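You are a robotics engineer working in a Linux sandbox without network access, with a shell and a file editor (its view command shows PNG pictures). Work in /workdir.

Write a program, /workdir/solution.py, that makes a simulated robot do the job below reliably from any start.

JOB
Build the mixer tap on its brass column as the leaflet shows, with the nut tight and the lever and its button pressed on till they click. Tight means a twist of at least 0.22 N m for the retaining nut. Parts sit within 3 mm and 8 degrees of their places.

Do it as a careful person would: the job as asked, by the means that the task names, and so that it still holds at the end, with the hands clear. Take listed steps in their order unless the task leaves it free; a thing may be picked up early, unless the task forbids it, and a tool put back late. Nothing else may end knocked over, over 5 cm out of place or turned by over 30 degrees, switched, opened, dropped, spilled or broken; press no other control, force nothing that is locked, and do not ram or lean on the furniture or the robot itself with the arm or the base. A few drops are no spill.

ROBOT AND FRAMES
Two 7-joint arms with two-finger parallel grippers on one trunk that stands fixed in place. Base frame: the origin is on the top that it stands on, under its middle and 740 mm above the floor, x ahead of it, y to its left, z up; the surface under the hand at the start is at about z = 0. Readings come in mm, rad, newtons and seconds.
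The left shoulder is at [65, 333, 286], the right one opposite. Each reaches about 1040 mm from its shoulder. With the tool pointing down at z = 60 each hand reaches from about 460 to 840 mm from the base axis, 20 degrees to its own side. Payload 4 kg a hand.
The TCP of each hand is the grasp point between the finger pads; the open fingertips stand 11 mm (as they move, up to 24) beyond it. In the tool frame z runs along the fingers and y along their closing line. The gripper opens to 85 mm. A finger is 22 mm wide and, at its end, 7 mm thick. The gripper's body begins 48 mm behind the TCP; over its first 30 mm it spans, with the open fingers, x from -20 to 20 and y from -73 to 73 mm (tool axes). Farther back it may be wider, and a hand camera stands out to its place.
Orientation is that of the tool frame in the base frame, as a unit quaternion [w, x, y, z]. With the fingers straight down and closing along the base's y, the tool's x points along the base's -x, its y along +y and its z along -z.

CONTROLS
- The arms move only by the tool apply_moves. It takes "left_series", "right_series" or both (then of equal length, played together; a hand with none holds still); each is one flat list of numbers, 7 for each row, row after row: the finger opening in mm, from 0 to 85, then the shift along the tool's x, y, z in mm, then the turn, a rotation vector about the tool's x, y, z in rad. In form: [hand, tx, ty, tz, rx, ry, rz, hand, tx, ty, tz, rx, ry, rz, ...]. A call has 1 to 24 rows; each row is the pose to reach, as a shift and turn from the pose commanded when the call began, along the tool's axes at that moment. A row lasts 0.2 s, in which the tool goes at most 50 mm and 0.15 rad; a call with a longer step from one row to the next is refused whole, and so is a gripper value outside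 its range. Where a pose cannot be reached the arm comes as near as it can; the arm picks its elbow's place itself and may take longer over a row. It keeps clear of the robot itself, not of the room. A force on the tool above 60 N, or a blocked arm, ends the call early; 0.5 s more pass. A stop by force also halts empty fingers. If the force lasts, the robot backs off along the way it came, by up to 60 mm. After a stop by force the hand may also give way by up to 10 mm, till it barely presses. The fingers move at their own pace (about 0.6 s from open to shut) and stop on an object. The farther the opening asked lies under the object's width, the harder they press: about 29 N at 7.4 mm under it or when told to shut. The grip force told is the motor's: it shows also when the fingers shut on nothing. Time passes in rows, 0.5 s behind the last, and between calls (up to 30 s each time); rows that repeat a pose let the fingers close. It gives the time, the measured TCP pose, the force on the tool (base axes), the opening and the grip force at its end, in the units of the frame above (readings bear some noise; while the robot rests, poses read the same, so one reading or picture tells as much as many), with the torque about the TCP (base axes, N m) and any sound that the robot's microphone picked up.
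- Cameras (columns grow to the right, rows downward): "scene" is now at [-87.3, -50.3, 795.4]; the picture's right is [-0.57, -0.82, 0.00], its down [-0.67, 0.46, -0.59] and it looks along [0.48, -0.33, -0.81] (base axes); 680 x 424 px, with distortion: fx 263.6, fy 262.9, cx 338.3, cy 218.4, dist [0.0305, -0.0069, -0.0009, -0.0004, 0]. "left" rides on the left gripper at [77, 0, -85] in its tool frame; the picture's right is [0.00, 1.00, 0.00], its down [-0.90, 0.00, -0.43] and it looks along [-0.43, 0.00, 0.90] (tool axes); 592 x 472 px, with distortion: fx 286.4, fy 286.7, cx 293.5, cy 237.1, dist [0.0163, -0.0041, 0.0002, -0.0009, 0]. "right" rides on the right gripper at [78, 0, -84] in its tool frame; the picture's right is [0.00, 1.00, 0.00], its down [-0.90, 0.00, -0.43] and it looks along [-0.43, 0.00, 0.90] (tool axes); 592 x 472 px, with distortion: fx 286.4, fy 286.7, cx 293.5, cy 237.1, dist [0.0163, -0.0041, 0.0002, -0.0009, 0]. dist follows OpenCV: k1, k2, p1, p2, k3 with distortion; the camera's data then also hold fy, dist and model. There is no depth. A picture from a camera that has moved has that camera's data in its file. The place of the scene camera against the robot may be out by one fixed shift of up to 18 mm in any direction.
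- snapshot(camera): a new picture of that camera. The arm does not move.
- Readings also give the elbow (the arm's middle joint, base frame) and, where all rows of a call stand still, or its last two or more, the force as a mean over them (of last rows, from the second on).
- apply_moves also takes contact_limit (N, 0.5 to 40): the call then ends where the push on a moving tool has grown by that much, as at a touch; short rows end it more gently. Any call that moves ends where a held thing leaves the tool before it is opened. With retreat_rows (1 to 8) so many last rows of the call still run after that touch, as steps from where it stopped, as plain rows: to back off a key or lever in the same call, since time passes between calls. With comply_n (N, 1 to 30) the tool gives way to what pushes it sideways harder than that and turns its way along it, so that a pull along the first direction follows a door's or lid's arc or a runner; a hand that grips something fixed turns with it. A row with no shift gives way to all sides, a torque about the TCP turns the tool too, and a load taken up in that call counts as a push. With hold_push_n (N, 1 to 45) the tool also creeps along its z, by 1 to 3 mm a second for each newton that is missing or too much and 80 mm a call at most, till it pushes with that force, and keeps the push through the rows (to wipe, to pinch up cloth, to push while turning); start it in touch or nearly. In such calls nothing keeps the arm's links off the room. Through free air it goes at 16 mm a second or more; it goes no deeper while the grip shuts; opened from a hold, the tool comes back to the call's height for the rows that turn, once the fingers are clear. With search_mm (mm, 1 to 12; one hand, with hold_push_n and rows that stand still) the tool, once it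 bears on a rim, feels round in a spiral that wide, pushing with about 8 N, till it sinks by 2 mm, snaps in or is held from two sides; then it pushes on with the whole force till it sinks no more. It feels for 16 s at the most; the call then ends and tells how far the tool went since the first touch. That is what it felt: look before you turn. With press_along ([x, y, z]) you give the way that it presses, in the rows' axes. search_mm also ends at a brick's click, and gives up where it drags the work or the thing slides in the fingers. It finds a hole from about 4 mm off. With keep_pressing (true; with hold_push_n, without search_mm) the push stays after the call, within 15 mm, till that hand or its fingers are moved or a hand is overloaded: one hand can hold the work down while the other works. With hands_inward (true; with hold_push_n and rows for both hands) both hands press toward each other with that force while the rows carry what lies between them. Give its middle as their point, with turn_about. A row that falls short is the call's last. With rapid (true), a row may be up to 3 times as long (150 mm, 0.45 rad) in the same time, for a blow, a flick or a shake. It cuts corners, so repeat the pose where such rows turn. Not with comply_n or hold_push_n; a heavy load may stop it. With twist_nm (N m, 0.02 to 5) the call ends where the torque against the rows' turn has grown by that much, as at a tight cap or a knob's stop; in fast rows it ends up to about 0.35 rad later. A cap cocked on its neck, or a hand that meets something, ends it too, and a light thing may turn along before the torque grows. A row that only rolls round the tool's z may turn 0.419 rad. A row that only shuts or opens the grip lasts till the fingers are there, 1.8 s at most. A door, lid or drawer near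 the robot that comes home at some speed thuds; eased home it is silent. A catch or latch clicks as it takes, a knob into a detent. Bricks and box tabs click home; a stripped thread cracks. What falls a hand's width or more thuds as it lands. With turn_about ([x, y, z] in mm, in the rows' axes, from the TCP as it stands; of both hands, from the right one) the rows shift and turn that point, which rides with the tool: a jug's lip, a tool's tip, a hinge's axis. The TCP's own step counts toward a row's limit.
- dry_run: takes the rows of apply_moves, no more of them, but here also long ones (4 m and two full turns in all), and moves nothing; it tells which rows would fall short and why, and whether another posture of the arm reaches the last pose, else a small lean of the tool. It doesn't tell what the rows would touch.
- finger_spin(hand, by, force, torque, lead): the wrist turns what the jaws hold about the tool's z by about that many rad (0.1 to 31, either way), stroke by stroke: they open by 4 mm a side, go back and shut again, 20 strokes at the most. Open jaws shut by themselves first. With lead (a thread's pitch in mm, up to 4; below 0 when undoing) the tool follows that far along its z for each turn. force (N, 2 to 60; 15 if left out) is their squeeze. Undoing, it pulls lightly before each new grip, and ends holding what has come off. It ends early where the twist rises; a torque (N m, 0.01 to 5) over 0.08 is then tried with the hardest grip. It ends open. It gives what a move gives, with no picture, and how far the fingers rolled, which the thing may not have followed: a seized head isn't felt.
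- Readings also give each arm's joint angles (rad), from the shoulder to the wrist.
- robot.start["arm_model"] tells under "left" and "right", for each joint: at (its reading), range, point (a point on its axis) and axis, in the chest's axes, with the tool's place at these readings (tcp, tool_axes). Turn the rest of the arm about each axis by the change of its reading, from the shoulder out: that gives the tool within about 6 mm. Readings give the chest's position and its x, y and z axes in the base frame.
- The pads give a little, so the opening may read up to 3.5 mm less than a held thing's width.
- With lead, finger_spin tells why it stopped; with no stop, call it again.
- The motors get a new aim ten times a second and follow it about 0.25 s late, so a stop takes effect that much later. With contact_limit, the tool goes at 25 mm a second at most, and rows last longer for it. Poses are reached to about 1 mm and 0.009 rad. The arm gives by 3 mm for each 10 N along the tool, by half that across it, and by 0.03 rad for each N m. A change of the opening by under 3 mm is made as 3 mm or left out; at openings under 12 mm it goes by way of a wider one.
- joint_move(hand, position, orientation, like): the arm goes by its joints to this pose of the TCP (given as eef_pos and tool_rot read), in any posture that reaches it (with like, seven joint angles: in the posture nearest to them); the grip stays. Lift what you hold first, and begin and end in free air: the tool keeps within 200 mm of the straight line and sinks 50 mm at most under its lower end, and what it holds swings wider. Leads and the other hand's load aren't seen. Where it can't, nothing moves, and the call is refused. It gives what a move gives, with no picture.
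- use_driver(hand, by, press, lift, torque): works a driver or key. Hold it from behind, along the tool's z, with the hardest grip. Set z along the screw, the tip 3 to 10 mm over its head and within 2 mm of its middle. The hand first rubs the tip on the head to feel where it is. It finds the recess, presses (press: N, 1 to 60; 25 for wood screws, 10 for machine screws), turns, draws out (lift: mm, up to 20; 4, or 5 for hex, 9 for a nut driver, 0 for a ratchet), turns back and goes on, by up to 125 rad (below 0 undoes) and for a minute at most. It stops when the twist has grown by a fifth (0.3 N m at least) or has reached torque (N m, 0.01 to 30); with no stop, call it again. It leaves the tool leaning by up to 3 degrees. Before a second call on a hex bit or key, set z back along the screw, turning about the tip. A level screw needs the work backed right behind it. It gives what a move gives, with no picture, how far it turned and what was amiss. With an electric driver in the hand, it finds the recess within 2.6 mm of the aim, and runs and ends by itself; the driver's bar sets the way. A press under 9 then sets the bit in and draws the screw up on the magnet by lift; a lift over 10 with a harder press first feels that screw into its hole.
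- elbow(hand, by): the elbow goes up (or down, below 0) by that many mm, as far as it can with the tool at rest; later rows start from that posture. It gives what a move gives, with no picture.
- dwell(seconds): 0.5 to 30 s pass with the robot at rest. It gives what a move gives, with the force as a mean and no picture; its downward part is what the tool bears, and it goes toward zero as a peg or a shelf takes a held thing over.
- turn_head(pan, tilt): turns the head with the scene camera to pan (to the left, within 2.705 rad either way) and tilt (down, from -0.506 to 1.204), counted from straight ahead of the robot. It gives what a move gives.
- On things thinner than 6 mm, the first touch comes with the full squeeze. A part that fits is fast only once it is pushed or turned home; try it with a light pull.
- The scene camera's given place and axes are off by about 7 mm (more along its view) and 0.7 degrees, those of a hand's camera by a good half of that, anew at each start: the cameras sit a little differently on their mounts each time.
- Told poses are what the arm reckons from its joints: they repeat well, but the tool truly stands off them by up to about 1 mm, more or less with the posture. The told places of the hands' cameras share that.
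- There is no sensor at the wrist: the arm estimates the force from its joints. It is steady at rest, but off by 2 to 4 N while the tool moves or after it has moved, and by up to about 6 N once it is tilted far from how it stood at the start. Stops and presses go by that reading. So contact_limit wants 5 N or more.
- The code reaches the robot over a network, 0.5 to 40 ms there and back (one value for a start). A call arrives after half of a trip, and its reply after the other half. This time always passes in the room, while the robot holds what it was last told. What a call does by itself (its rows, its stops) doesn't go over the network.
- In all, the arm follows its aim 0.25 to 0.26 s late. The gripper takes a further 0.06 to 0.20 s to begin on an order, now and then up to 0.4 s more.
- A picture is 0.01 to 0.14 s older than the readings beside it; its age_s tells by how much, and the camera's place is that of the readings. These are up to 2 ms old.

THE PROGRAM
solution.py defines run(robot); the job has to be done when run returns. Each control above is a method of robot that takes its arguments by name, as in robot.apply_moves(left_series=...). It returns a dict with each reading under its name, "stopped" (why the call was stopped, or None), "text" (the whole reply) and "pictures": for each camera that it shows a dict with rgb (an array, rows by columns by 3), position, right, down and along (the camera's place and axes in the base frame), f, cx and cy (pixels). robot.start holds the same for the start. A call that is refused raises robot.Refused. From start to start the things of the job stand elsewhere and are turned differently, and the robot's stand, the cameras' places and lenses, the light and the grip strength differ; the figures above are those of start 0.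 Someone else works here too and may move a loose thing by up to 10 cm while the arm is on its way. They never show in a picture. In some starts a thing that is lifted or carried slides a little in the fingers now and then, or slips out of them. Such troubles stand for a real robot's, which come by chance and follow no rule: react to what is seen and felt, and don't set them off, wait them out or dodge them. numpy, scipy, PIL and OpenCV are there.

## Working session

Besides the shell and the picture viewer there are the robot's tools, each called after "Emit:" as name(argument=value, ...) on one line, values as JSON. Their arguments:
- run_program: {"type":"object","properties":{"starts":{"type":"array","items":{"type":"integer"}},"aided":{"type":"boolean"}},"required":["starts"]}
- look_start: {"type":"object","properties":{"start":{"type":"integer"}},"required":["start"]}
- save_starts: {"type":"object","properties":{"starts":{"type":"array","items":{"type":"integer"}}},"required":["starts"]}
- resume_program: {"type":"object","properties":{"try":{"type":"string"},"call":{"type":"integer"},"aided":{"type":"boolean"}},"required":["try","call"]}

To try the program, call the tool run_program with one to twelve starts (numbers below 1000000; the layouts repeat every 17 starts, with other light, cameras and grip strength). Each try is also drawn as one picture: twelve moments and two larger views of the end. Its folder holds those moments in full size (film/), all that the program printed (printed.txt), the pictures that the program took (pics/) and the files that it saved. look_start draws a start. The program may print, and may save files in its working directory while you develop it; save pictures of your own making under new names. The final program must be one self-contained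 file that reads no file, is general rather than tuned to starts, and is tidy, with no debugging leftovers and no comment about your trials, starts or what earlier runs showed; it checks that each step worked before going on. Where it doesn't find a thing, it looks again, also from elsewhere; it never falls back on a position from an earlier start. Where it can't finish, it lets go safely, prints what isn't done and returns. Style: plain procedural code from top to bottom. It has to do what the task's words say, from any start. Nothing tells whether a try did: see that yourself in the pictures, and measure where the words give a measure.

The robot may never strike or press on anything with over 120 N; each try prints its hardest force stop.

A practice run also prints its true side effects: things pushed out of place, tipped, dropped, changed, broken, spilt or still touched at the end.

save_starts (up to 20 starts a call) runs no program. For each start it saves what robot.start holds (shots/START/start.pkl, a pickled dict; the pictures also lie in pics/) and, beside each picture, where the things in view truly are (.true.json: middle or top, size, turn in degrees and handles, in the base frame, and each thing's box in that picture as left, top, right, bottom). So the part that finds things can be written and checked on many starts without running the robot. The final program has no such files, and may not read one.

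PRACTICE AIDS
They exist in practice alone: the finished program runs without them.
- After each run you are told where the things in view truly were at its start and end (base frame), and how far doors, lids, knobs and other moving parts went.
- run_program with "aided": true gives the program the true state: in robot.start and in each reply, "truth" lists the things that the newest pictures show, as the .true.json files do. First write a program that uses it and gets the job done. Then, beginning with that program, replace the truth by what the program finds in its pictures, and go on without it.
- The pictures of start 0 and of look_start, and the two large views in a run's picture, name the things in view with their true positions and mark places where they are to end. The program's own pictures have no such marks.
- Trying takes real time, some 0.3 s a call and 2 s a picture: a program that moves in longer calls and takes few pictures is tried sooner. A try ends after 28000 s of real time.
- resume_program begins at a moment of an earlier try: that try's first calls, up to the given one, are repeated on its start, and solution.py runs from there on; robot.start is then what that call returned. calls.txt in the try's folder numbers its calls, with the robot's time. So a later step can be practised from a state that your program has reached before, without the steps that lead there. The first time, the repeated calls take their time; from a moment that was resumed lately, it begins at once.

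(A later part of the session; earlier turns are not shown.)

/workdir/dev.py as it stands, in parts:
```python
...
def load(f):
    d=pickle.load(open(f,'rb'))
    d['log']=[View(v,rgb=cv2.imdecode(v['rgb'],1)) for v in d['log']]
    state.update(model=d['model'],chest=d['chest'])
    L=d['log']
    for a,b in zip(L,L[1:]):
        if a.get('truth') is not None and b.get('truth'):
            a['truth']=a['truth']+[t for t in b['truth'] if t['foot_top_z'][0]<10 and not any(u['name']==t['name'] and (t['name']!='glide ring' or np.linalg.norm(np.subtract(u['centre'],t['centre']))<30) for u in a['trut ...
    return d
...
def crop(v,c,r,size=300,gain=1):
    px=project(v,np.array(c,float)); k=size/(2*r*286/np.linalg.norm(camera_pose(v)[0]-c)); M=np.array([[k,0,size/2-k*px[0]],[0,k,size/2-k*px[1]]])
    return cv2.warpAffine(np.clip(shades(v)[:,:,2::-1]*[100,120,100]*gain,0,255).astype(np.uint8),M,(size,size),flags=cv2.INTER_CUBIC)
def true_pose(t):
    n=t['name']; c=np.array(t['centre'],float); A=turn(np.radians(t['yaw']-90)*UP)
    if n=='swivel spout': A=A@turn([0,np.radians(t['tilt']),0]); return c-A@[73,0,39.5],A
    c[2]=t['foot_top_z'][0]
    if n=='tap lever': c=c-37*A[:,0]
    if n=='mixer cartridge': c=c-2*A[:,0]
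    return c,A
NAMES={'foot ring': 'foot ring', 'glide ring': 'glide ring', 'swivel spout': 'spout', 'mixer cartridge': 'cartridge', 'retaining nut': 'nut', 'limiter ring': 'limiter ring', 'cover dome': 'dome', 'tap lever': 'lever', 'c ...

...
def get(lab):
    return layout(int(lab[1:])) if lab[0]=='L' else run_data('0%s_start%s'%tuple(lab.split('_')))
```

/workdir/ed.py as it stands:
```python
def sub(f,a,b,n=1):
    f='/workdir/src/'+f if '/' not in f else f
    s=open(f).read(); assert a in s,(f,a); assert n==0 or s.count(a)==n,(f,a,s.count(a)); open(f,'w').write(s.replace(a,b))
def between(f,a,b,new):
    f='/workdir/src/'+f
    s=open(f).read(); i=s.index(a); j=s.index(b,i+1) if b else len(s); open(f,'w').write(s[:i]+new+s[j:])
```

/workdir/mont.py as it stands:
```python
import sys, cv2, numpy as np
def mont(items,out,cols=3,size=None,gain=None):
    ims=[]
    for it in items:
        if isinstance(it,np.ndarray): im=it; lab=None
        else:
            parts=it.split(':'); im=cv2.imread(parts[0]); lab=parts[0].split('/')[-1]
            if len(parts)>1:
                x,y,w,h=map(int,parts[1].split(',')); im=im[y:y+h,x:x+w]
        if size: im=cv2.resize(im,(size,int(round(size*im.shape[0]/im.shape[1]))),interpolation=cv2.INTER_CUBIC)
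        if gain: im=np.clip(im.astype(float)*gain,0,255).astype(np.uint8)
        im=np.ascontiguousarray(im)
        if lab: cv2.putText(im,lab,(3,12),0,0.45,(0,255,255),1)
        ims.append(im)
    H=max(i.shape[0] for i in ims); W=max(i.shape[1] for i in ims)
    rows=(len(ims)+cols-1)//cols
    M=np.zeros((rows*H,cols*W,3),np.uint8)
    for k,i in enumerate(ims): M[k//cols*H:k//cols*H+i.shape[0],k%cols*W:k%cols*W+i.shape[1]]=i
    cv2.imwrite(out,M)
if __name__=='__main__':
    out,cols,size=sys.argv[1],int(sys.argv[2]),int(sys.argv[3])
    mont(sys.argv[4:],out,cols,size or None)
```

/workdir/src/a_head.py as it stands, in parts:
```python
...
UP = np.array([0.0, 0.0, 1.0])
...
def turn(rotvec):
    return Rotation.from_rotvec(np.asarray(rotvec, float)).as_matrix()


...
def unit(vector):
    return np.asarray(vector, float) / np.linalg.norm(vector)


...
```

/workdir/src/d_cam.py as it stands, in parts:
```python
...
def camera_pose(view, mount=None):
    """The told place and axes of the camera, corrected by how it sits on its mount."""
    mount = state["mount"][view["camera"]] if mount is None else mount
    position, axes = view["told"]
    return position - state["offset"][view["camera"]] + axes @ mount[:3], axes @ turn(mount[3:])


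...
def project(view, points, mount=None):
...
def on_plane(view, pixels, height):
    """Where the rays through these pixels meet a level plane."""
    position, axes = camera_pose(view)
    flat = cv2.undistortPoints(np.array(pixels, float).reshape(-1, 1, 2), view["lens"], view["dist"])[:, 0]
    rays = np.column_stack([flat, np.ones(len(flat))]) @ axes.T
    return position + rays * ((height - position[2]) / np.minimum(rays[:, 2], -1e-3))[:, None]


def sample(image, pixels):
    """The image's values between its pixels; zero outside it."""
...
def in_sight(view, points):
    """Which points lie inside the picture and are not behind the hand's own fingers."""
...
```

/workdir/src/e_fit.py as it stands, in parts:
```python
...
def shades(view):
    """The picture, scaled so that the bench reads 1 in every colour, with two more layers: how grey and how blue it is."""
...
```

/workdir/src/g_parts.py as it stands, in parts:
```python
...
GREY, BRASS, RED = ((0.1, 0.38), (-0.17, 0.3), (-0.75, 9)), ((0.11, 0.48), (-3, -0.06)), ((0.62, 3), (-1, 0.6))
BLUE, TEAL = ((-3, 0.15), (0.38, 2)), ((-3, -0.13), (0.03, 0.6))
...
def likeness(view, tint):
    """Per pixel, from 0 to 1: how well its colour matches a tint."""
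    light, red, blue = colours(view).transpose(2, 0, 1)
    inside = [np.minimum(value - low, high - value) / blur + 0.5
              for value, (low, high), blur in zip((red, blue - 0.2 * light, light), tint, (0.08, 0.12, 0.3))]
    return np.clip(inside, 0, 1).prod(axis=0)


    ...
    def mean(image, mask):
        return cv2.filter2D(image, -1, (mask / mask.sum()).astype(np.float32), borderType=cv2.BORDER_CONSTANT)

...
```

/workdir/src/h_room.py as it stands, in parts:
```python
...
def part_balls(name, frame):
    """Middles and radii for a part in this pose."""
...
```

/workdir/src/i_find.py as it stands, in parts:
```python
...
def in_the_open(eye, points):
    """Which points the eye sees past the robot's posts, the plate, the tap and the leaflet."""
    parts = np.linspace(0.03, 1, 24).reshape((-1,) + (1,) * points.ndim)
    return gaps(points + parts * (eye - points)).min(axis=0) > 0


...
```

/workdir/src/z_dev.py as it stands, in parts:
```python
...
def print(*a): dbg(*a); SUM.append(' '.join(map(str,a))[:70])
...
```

```bash
cd /workdir; export OMP_NUM_THREADS=1; cat > t_top.py <<'E'
exec(open('dev.py').read())
ims=[]
for f in sorted(glob.glob('runs/036*/data.pkl')):
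    lab='36_'+f.split('start')[1].split('/')[0]; d=get(lab)
    for i,v in enumerate(d['log']):
        if 'toppled' in v['tag']:
            n=v['tag'][:-8]; eye=camera_pose(v)[0]
            ts=[t for t in v['truth'] if NAMES.get(t['name'])==n]
            if not ts: continue
            t=min(ts,key=lambda t:np.linalg.norm(t['centre']-eye))
            R={'spout':115,'button':18,'cartridge':48,'limiter ring':28}.get(n,42)
            im=crop(v,t['centre'],R,230); cv2.putText(im,f"{lab} {i} t{t['tilt']}",(3,14),0,0.45,(0,255,255),1); ims.append(im)
            print(lab,i,n,t['centre'],t['tilt'],t['yaw'],t['foot_top_z'],t.get('size'))
mont(ims,'v/a.png',8,230)
E
python3 t_top.py | awk 'NR%2==1'
```

```text
36_205 29 button [286.0, -98.0, 8.0] 180 -58.0 [0.0, 15.0] [18.0, 18.0, 15.0]
36_205 34 cartridge [177.0, -201.0, 16.0] 90 -70.0 [-10.0, 42.0] [35.0, 39.0, 70.0]
36_205 53 spout [86.0, 91.0, 20.0] 90 23.0 [-16.0, 56.0] [53.0, 199.0, 79.0]
36_206 31 button [180.0, -495.0, 8.0] 180 -18.0 [0.0, 15.0] [18.0, 18.0, 15.0]
36_206 42 cartridge [158.0, -141.0, 26.0] 70 -89.0 [-6.0, 59.0] [35.0, 39.0, 70.0]
36_208 31 button [316.0, -209.0, 10.0] 145 134.0 [-3.0, 24.0] [18.0, 18.0, 15.0]
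36_208 47 cartridge [99.0, 66.0, 19.0] 90 60.0 [-1.0, 40.0] [35.0, 39.0, 70.0]
36_208 52 nut [281.0, -293.0, 26.0] 90 77.0 [-7.0, 59.0] [51.0, 51.0, 30.0]
36_208 60 limiter ring [174.0, 73.0, 10.0] 159 127.0 [-2.0, 22.0] [33.0, 33.0, 9.0]
36_208 71 spout [315.0, 249.0, 27.0] 90 171.0 [-16.0, 70.0] [53.0, 199.0, 79.0]
36_210 30 button [186.0, 84.0, 9.0] 90 -143.0 [-3.0, 21.0] [18.0, 18.0, 15.0]
36_210 41 cartridge [244.0, 0.0, 16.0] 90 64.0 [-10.0, 42.0] [35.0, 39.0, 70.0]
36_210 84 spout [239.0, 361.0, 20.0] 90 85.0 [-16.0, 56.0] [53.0, 199.0, 79.0]
36_214 21 button [238.0, -473.0, 8.0] 180 149.0 [0.0, 15.0] [18.0, 18.0, 15.0]
36_214 26 cartridge [423.0, -603.0, 16.0] 90 -22.0 [-10.0, 42.0] [35.0, 39.0, 70.0]
36_214 31 nut [252.0, -754.0, 15.0] 180 -36.0 [0.0, 30.0] [51.0, 51.0, 30.0]
36_214 39 limiter ring [155.0, -185.0, 5.0] 180 52.0 [0.0, 9.0] [33.0, 33.0, 9.0]
36_214 49 spout [385.0, -169.0, 24.0] 90 129.0 [-5.0, 54.0] [53.0, 199.0, 79.0]
36_216 31 button [181.0, -185.0, 11.0] 143 -109.0 [-3.0, 24.0] [18.0, 18.0, 15.0]
36_216 60 spout [230.0, -44.0, 22.0] 90 24.0 [-10.0, 55.0] [53.0, 199.0, 79.0]
```

View /workdir/v/a.png

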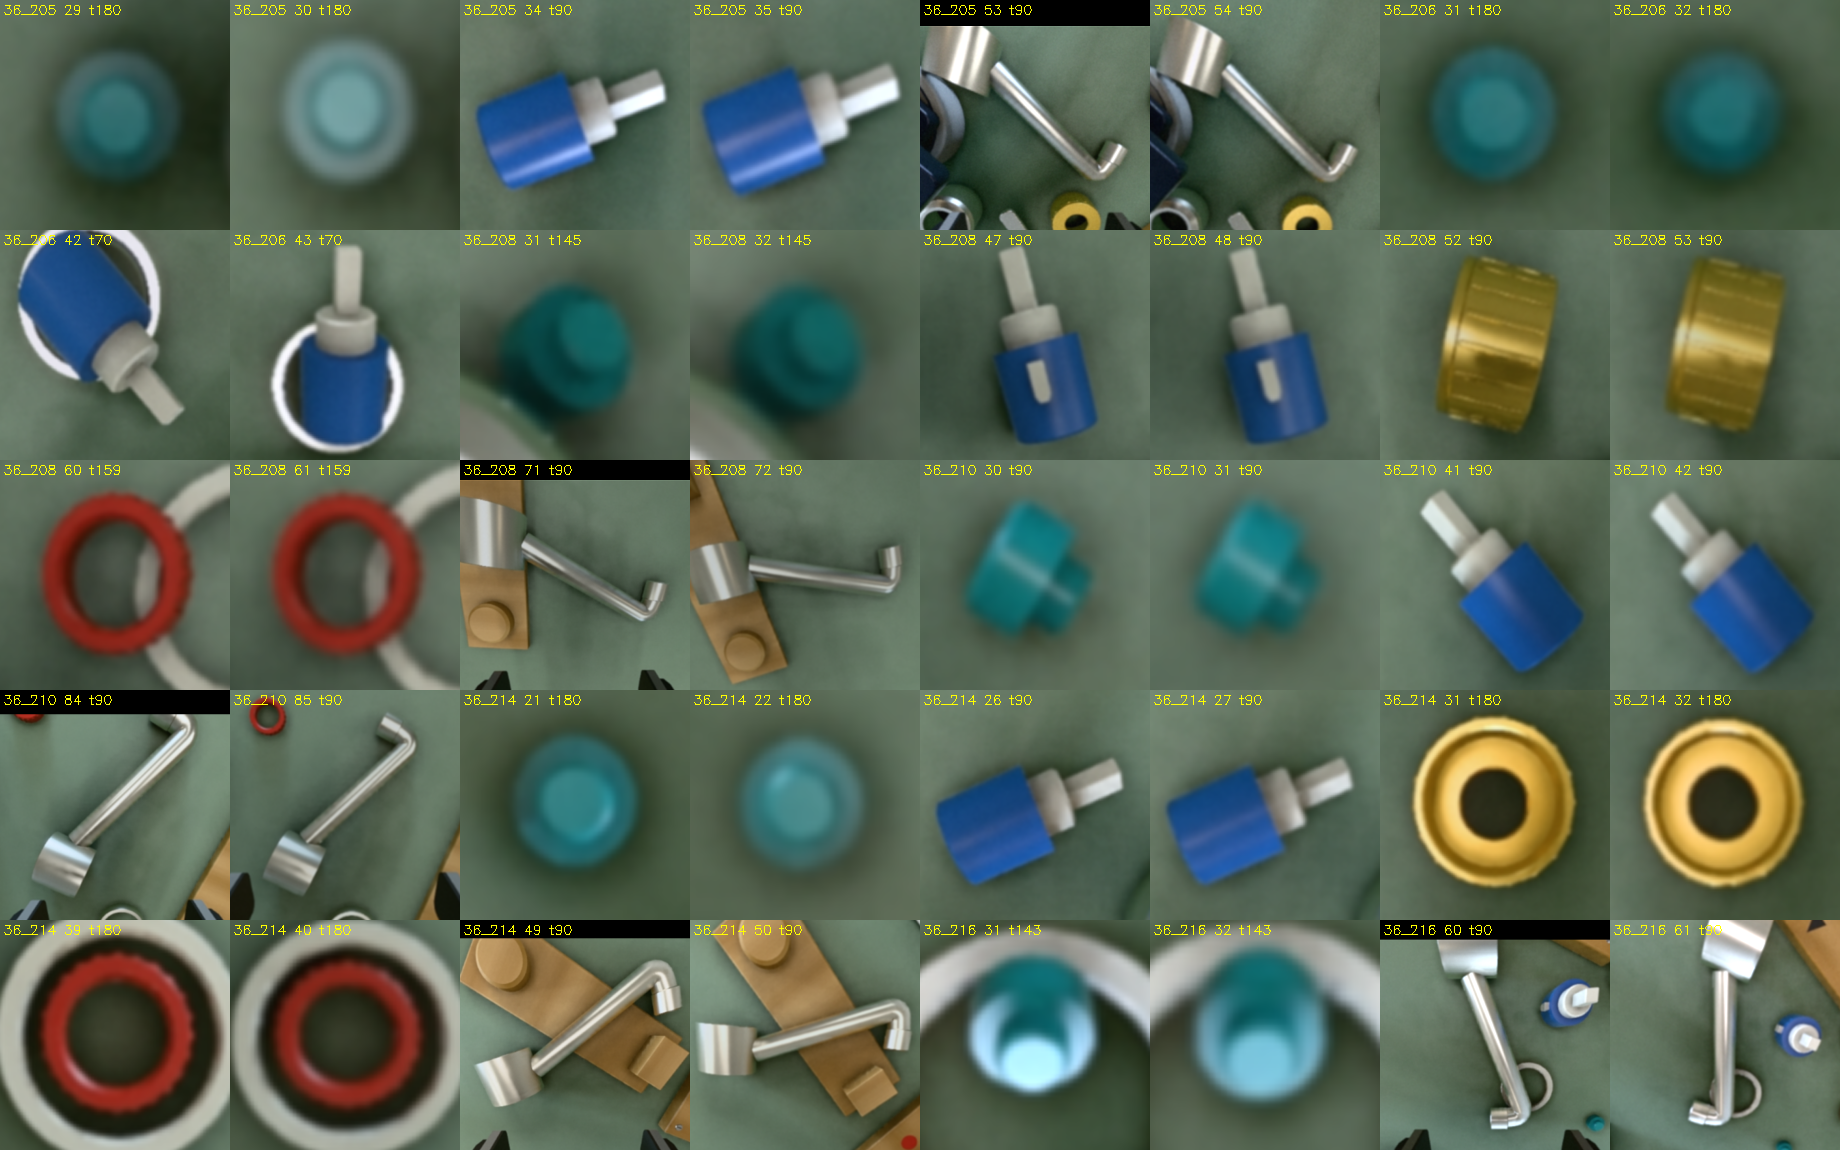

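```bash
cd /workdir; export OMP_NUM_THREADS=1
cat > src/j_fallen.py <<'E'


# ---------------------------------------------------------------- making out a part that may lie anyhow
# Here a part is a few round bodies, each with its tint, the two ends of its axis, and its outer and inner radius.

def sleeve(tint, low, high, outer, inner=-9):
    return tint, low * UP, high * UP, outer, inner


BODIES = {
    "foot ring": [sleeve(GREY, 0, 12, 28, 22.7)],
    "glide ring": [sleeve(GREY, 0, 8, 28.2, 22.5)],
    "spout": [sleeve(GREY, 0, 42, 26.5, 22.7), (GREY, np.array([27, 0, 20.0]), np.array([162, 0, 71.0]), 9, -9),
              (GREY, np.array([161, 0, 30.0]), np.array([161, 0, 70.0]), 10, -9)],
    "cartridge": [sleeve(BLUE, 0, 35.5, 17.5), sleeve(GREY, 35.5, 46.5, 11.6), sleeve(GREY, 46.5, 70, 5)],
    "nut": [sleeve(BRASS, 0, 27, 25.5, 22), sleeve(BRASS, 27, 30, 25.5, 12.4)],
    "limiter ring": [sleeve(RED, 0, 9, 16.7, 12)],
    "dome": [sleeve(GREY, 0, 40, 29, 26.5), sleeve(GREY, 40, 43, 27, 18.4)],
    "lever": [sleeve(GREY, 0, 28, 21)] + [(GREY, np.array([18, y, 21.7]), np.array([94, y, 33.4]), 4.3, -9) for y in (-4.5, 4.5)],
    "button": [sleeve(TEAL, 0, 5.5, 5.7), sleeve(TEAL, 5.5, 14.5, 9)],
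}


def extent(name):
    """The middle of a part in its own frame, and how far the part reaches from there."""
    balls = part_balls(name, (np.zeros(3), np.eye(3)))
    middle = ((balls[:, :3] + balls[:, 3:]).max(axis=0) + (balls[:, :3] - balls[:, 3:]).min(axis=0)) / 2
    return middle, (np.linalg.norm(balls[:, :3] - middle, axis=1) + balls[:, 3]).max()


def sag(name, axes):
    """How far a part's lowest point lies under its origin, for one set of axes or many."""
    up = axes[..., 2, :]
    return np.max([outer * np.sqrt(np.maximum(1 - (up @ unit(end - start)) ** 2, 0)) - up @ point
                   for _, start, end, outer, _ in BODIES[name] for point in (start, end)], axis=0)


def covered(body, positions, axes, eye, rays, grown):
    """For each pose of a part and each ray from the eye: whether the ray meets this body, grown by so much."""
    _, start, end, outer, inner = body
    along, away = np.float32(axes @ unit(end - start)), np.float32(eye - positions - axes @ start)
    height = np.sum(away * along, axis=1, keepdims=True)
    away -= height * along
    climb, toward, distance = along @ rays.T + 1e-7, away @ rays.T, np.sum(away ** 2, axis=1, keepdims=True)
    flat = np.maximum(1 - climb ** 2, 1e-6)
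    ends = (-grown - height) / climb, (float(np.linalg.norm(end - start)) + grown - height) / climb
    nearest = np.clip(-toward / flat, np.minimum(*ends), np.maximum(*ends))
    least, *others = (distance + far * (2 * toward + far * flat) for far in (nearest, *ends))
    return (least < (outer + grown) ** 2) & (np.maximum(*others) > max(inner - grown, 0) ** 2)


def agreement(name, views, positions, axes, middle, span):
    """For each pose, up to 1: how well the part's colours fill its silhouette in the views, and end with it."""
    scores = []
    for view in views:
        eye, across = camera_pose(view)
        across = np.cross(unit(middle - eye), across[:, 0])
        across = np.array([unit(across), unit(np.cross(middle - eye, across))])
        points = middle + np.array(list(product(np.linspace(-span, span, 36), repeat=2))) @ across
        points = points[in_sight(view, points) & in_the_open(eye, points)]
        if len(points) < 300:
            continue
        rays, pixels = np.float32((points - eye) / np.linalg.norm(points - eye, axis=1, keepdims=True)), project(view, points)
        tints = [sample(tinted(view, body[0]), pixels) for body in BODIES[name]]
        inside, near = ([covered(body, positions, axes, eye, rays, grown) for body in BODIES[name]] for grown in (0, span / 9))
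        within = np.any(inside, axis=0)
        means = [np.sum(np.max([hit * tint for hit, tint in zip(hits, tints)], axis=0) * zone, axis=1) / (zone.sum(axis=1) + 8)
                 for hits, zone in ((inside, within), (near, np.any(near, axis=0) & ~within))]
        scores.append(means[0] - means[1])
    return np.mean(scores, axis=0) if scores else np.zeros(len(positions))


def tinted(view, tint):
    if tint not in view:
        view[tint] = likeness(view, tint).astype(np.float32)
    return view[tint]


def best_pose(name, views, place, starts, spread=1.0):
    """Score, position and axes of the pose that agrees best with the views, bred from poses near a place with these axes."""
    dice = np.random.default_rng(1)
    own_middle, reach = extent(name)
    axes = np.repeat(starts, -(-600 // len(starts)), axis=0)
    middles = place * [1, 1, 0] + dice.normal(0, 9 * spread, (len(axes), 3)) * [1, 1, 0]
    lifts = np.maximum(dice.normal(-10, 15, len(axes)), 0) * spread
    for step in np.geomspace(spread, 0.06, 11):
        positions = middles - axes @ own_middle
        positions[:, 2] = sag(name, axes) + lifts
        middle = np.median(positions + axes @ own_middle, axis=0)
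        scores = agreement(name, views, positions, axes, middle, reach + 6 + 18 * step)
        scores -= 0.003 * lifts
        order = np.argsort(-scores)
        best = scores[order[0]], positions[order[0]], axes[order[0]]
        parents = np.repeat(order[:15], 10)
        sway = dice.normal(0, step, (len(parents), 6)) * (np.arange(len(parents)) % 10 > 0)[:, None]
        middles, lifts = middles[parents] + 5 * sway[:, :3], np.maximum(lifts[parents] + 4 * sway[:, 2], 0)
        axes = turn(sway[:, 3:] * min(7 / reach, 0.3)) @ axes[parents]
    return best


def poses_at(name, views, place):
    """The best pose for each way in which the part can rest, the likeliest first."""
    tilts = [[(0, 0, 0)], [(np.pi / 2, 0, 0), (-np.pi / 2, 0, 0)], [(np.pi, 0, 0)]]
    found = [best_pose(name, views, place, [turn(yaw * UP) @ turn(tilt) for yaw in np.arange(36) * np.pi / 18 for tilt in group])
             for group in tilts]
    return sorted(found, key=lambda each: -each[0])
E
cat > t_fall.py <<'E'
exec(open('dev.py').read())
def sil(v,name,p,A,c,R,size=230):
    im=crop(v,c,R,size); px=project(v,np.array(c,float)); k=size/(2*R*286/np.linalg.norm(camera_pose(v)[0]-c))
    yy,xx=np.mgrid[:size,:size]; pix=np.stack([(xx-size/2)/k+px[0],(yy-size/2)/k+px[1]],-1).reshape(-1,2)
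    eye=camera_pose(v)[0]; rays=on_plane(v,pix,-50)-eye; rays=np.float32(rays/np.linalg.norm(rays,axis=1,keepdims=True))
    for b in BODIES[name]:
        m=covered(b,p[None],A[None],eye,rays,0).reshape(size,size).astype(np.uint8)
        cv2.drawContours(im,cv2.findContours(m,cv2.RETR_LIST,cv2.CHAIN_APPROX_NONE)[0],-1,(255,0,255),1)
    return im
def tilt_of(A): return round(float(np.degrees(np.arccos(np.clip(A[2,2],-1,1)))))
if __name__=='__main__' and sys.argv[0]=='t_fall.py':
  ims=[]
  for f in sorted(glob.glob('runs/036*/data.pkl')):
    lab='36_'+f.split('start')[1].split('/')[0]; d=get(lab); L=d['log']
    for i,v in enumerate(L):
        if 'toppled' in v['tag'] and 'toppled' not in L[i-1]['tag']:
            n=v['tag'][:-8]; eye=camera_pose(v)[0]
            ts=[t for t in v['truth'] if NAMES.get(t['name'])==n]
            if not ts: continue
            t=min(ts,key=lambda t:np.linalg.norm(t['centre']-eye)); c=np.array(t['centre'],float)
            V=L[i-1:i+2]; t0=time.time()
            found=poses_at(n,V,c+[6,-5,0]); s,p,A=found[0]
            print(lab,i,n,t['tilt'],[(round(float(s),2),tilt_of(A)) for s,p,A in found],np.round(p+A@extent(n)[0]-c,1),round(time.time()-t0,1))
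            R={'spout':115,'button':18,'cartridge':48,'limiter ring':28}.get(n,42)
            for w in V[:2]: im=sil(w,n,p,A,c,R); cv2.putText(im,f"{lab} {i} t{t['tilt']} {tilt_of(A)}",(3,14),0,0.45,(0,255,255),1); ims.append(im)
  mont(ims,'v/a.png',8,230)
E
python3 t_fall.py
```

```text
36_205 29 button 180 [(0.65, 171), (0.64, 61), (0.6, 25)] [-0.8  0.1  1.1] 3.2
36_205 34 cartridge 90 [(0.85, 85), (0.7, 12), (0.61, 151)] [-1.1  0.8  4.3] 3.4
36_205 53 spout 90 [(0.82, 88), (0.51, 169), (0.45, 8)] [ 1.7 -2.   0.5] 2.8
36_206 31 button 180 [(0.74, 150), (0.74, 150), (0.72, 47)] [ 1.2 -0.3  2.6] 2.7
36_206 42 cartridge 70 [(0.84, 69), (0.69, 22), (0.59, 156)] [ 0.2 -0.2  3.4] 3.2
36_208 31 button 145 [(0.73, 126), (0.73, 136), (0.72, 30)] [-0.2  0.9  6.1] 3.1
36_208 47 cartridge 90 [(0.83, 85), (0.7, 10), (0.65, 175)] [-0.4  0.3  1.4] 3.4
36_208 52 nut 90 [(0.89, 96), (0.89, 97), (0.87, 82)] [2.3 0.5 7.3] 2.5
36_208 60 limiter ring 159 [(0.86, 19), (0.86, 159), (0.42, 90)] [-0.  -0.4 -0.4] 2.3
36_208 71 spout 90 [(0.74, 84), (0.56, 160), (0.53, 18)] [ 3.7  1.2 -0.7] 2.8
36_210 30 button 90 [(0.82, 33), (0.81, 140), (0.81, 58)] [-0.   1.4  0.5] 2.7
36_210 41 cartridge 90 [(0.87, 84), (0.76, 13), (0.76, 175)] [0.8 0.  5.6] 2.6
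36_210 84 spout 90 [(0.65, 91), (0.52, 12), (0.5, 169)] [4.8 1.3 0.2] 2.7
36_214 21 button 180 [(0.83, 40), (0.83, 148), (0.82, 43)] [ 1.2 -0.   1.4] 2.7
36_214 26 cartridge 90 [(0.86, 91), (0.69, 13), (0.56, 167)] [-1.5  0.9  1.5] 3.1
36_214 31 nut 180 [(0.57, 54), (0.57, 52), (0.5, 177)] [-0.6  1.7 14.5] 2.6
36_214 39 limiter ring 180 [(0.68, 161), (0.67, 19), (0.44, 90)] [0.5 0.9 4.8] 2.2
36_214 49 spout 90 [(0.81, 88), (0.62, 163), (0.6, 16)] [4.  0.9 1.6] 2.7
36_216 31 button 143 [(0.72, 152), (0.69, 32), (0.69, 58)] [ 1.2 -1.6 -0.5] 2.6
36_216 60 spout 90 [(0.73, 89), (0.58, 167), (0.57, 6)] [ 3.2  0.  -0.8] 3.0
```

View /workdir/v/a.png

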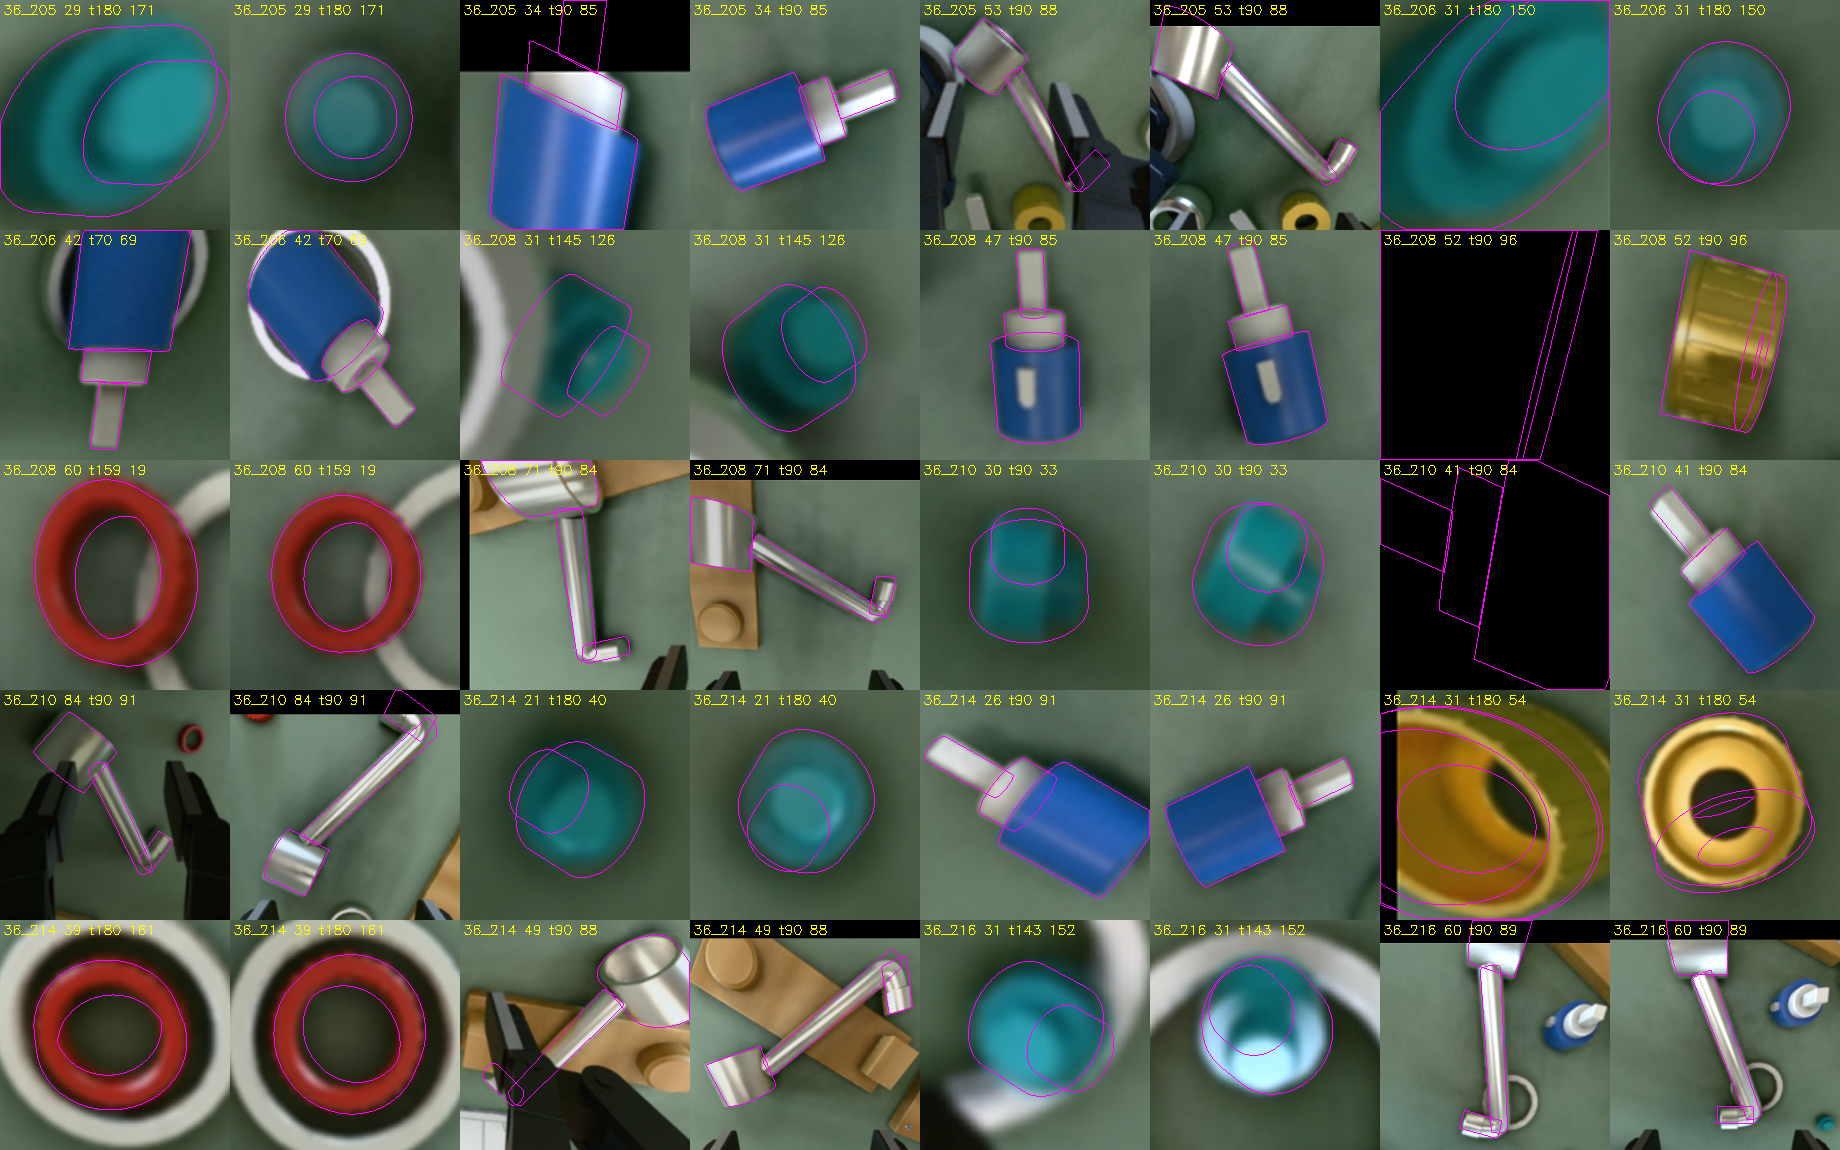

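```bash
cd /workdir; export OMP_NUM_THREADS=1; cat > /tmp/e.py <<'E'
exec(open('/workdir/ed.py').read())
between('j_fallen.py','def tinted','def best_pose','''@lru_cache(12)
def tint_layers(view, tint):
    """Per pixel: its likeness to a tint, and how far its hue is from the bench's."""
    hue = shades(view)[..., :3] / shades(view)[..., :3].mean(axis=2, keepdims=True)
    return np.dstack([likeness(view, tint), np.linalg.norm(hue - 1, axis=2)]).astype(np.float32)


def tinted(view, tint, pixels):
    """From 0 to 1: how much of each pixel a thing of this tint fills."""
    like, strength = sample(tint_layers(view, tint), pixels).T
    usual = np.percentile(strength[like > 0.7], 65) if (like > 0.7).any() else 1.0
    return like * np.clip(2 * strength / usual - 0.5, 0, 1)


''')
sub('j_fallen.py','sample(tinted(view, body[0]), pixels)','tinted(view, body[0], pixels)')
E
python3 /tmp/e.py; python3 t_fall.py
```

```text
36_205 29 button 180 [(0.67, 175), (0.63, 93), (0.62, 4)] [-0.8  0.1 -0.2] 3.0
36_205 34 cartridge 90 [(0.82, 88), (0.64, 8), (0.55, 152)] [-1.2  0.8  2.8] 3.5
36_205 53 spout 90 [(0.81, 88), (0.52, 168), (0.47, 17)] [ 2.4 -1.9  0.9] 2.8
36_206 31 button 180 [(0.86, 173), (0.75, 71), (0.74, 8)] [ 0.4 -0.4  0. ] 2.5
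36_206 42 cartridge 70 [(0.87, 68), (0.69, 5), (0.56, 143)] [0.2 0.1 3.2] 3.1
36_208 31 button 145 [(0.75, 16), (0.74, 155), (0.72, 126)] [-0.2  1.3 -1.2] 2.8
36_208 47 cartridge 90 [(0.8, 91), (0.66, 11), (0.6, 175)] [-0.   0.  -1.5] 3.3
36_208 52 nut 90 [(0.86, 87), (0.86, 92), (0.86, 90)] [-0.9  1.3  4.1] 2.4
36_208 60 limiter ring 159 [(0.85, 16), (0.84, 165), (0.41, 80)] [-0.2 -0.2 -0.9] 2.3
36_208 71 spout 90 [(0.73, 86), (0.57, 163), (0.51, 15)] [ 3.6  2.2 -0.3] 2.9
36_210 30 button 90 [(0.81, 96), (0.75, 3), (0.75, 169)] [-0.4 -0.1  0.8] 2.7
36_210 41 cartridge 90 [(0.85, 86), (0.8, 50), (0.72, 170)] [0.9 0.2 4.1] 2.7
36_210 84 spout 90 [(0.63, 92), (0.5, 12), (0.48, 168)] [ 4.9  1.9 -0.2] 2.7
36_214 21 button 180 [(0.85, 168), (0.81, 8), (0.8, 59)] [-0.9  0.1  0.7] 2.6
36_214 26 cartridge 90 [(0.87, 90), (0.69, 12), (0.55, 167)] [-1.6  0.9  1.5] 3.1
36_214 31 nut 180 [(0.52, 54), (0.52, 176), (0.49, 54)] [-1.1  1.4 14.4] 2.6
36_214 39 limiter ring 180 [(0.68, 166), (0.68, 15), (0.4, 87)] [0.5 0.2 3.5] 2.3
36_214 49 spout 90 [(0.8, 89), (0.62, 14), (0.62, 161)] [3.9 0.6 0.3] 2.7
36_216 31 button 143 [(0.72, 161), (0.69, 70), (0.68, 7)] [ 0.3 -0.6 -1.5] 2.6
36_216 60 spout 90 [(0.72, 91), (0.59, 166), (0.58, 13)] [3.5 0.1 0.2] 2.8
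```

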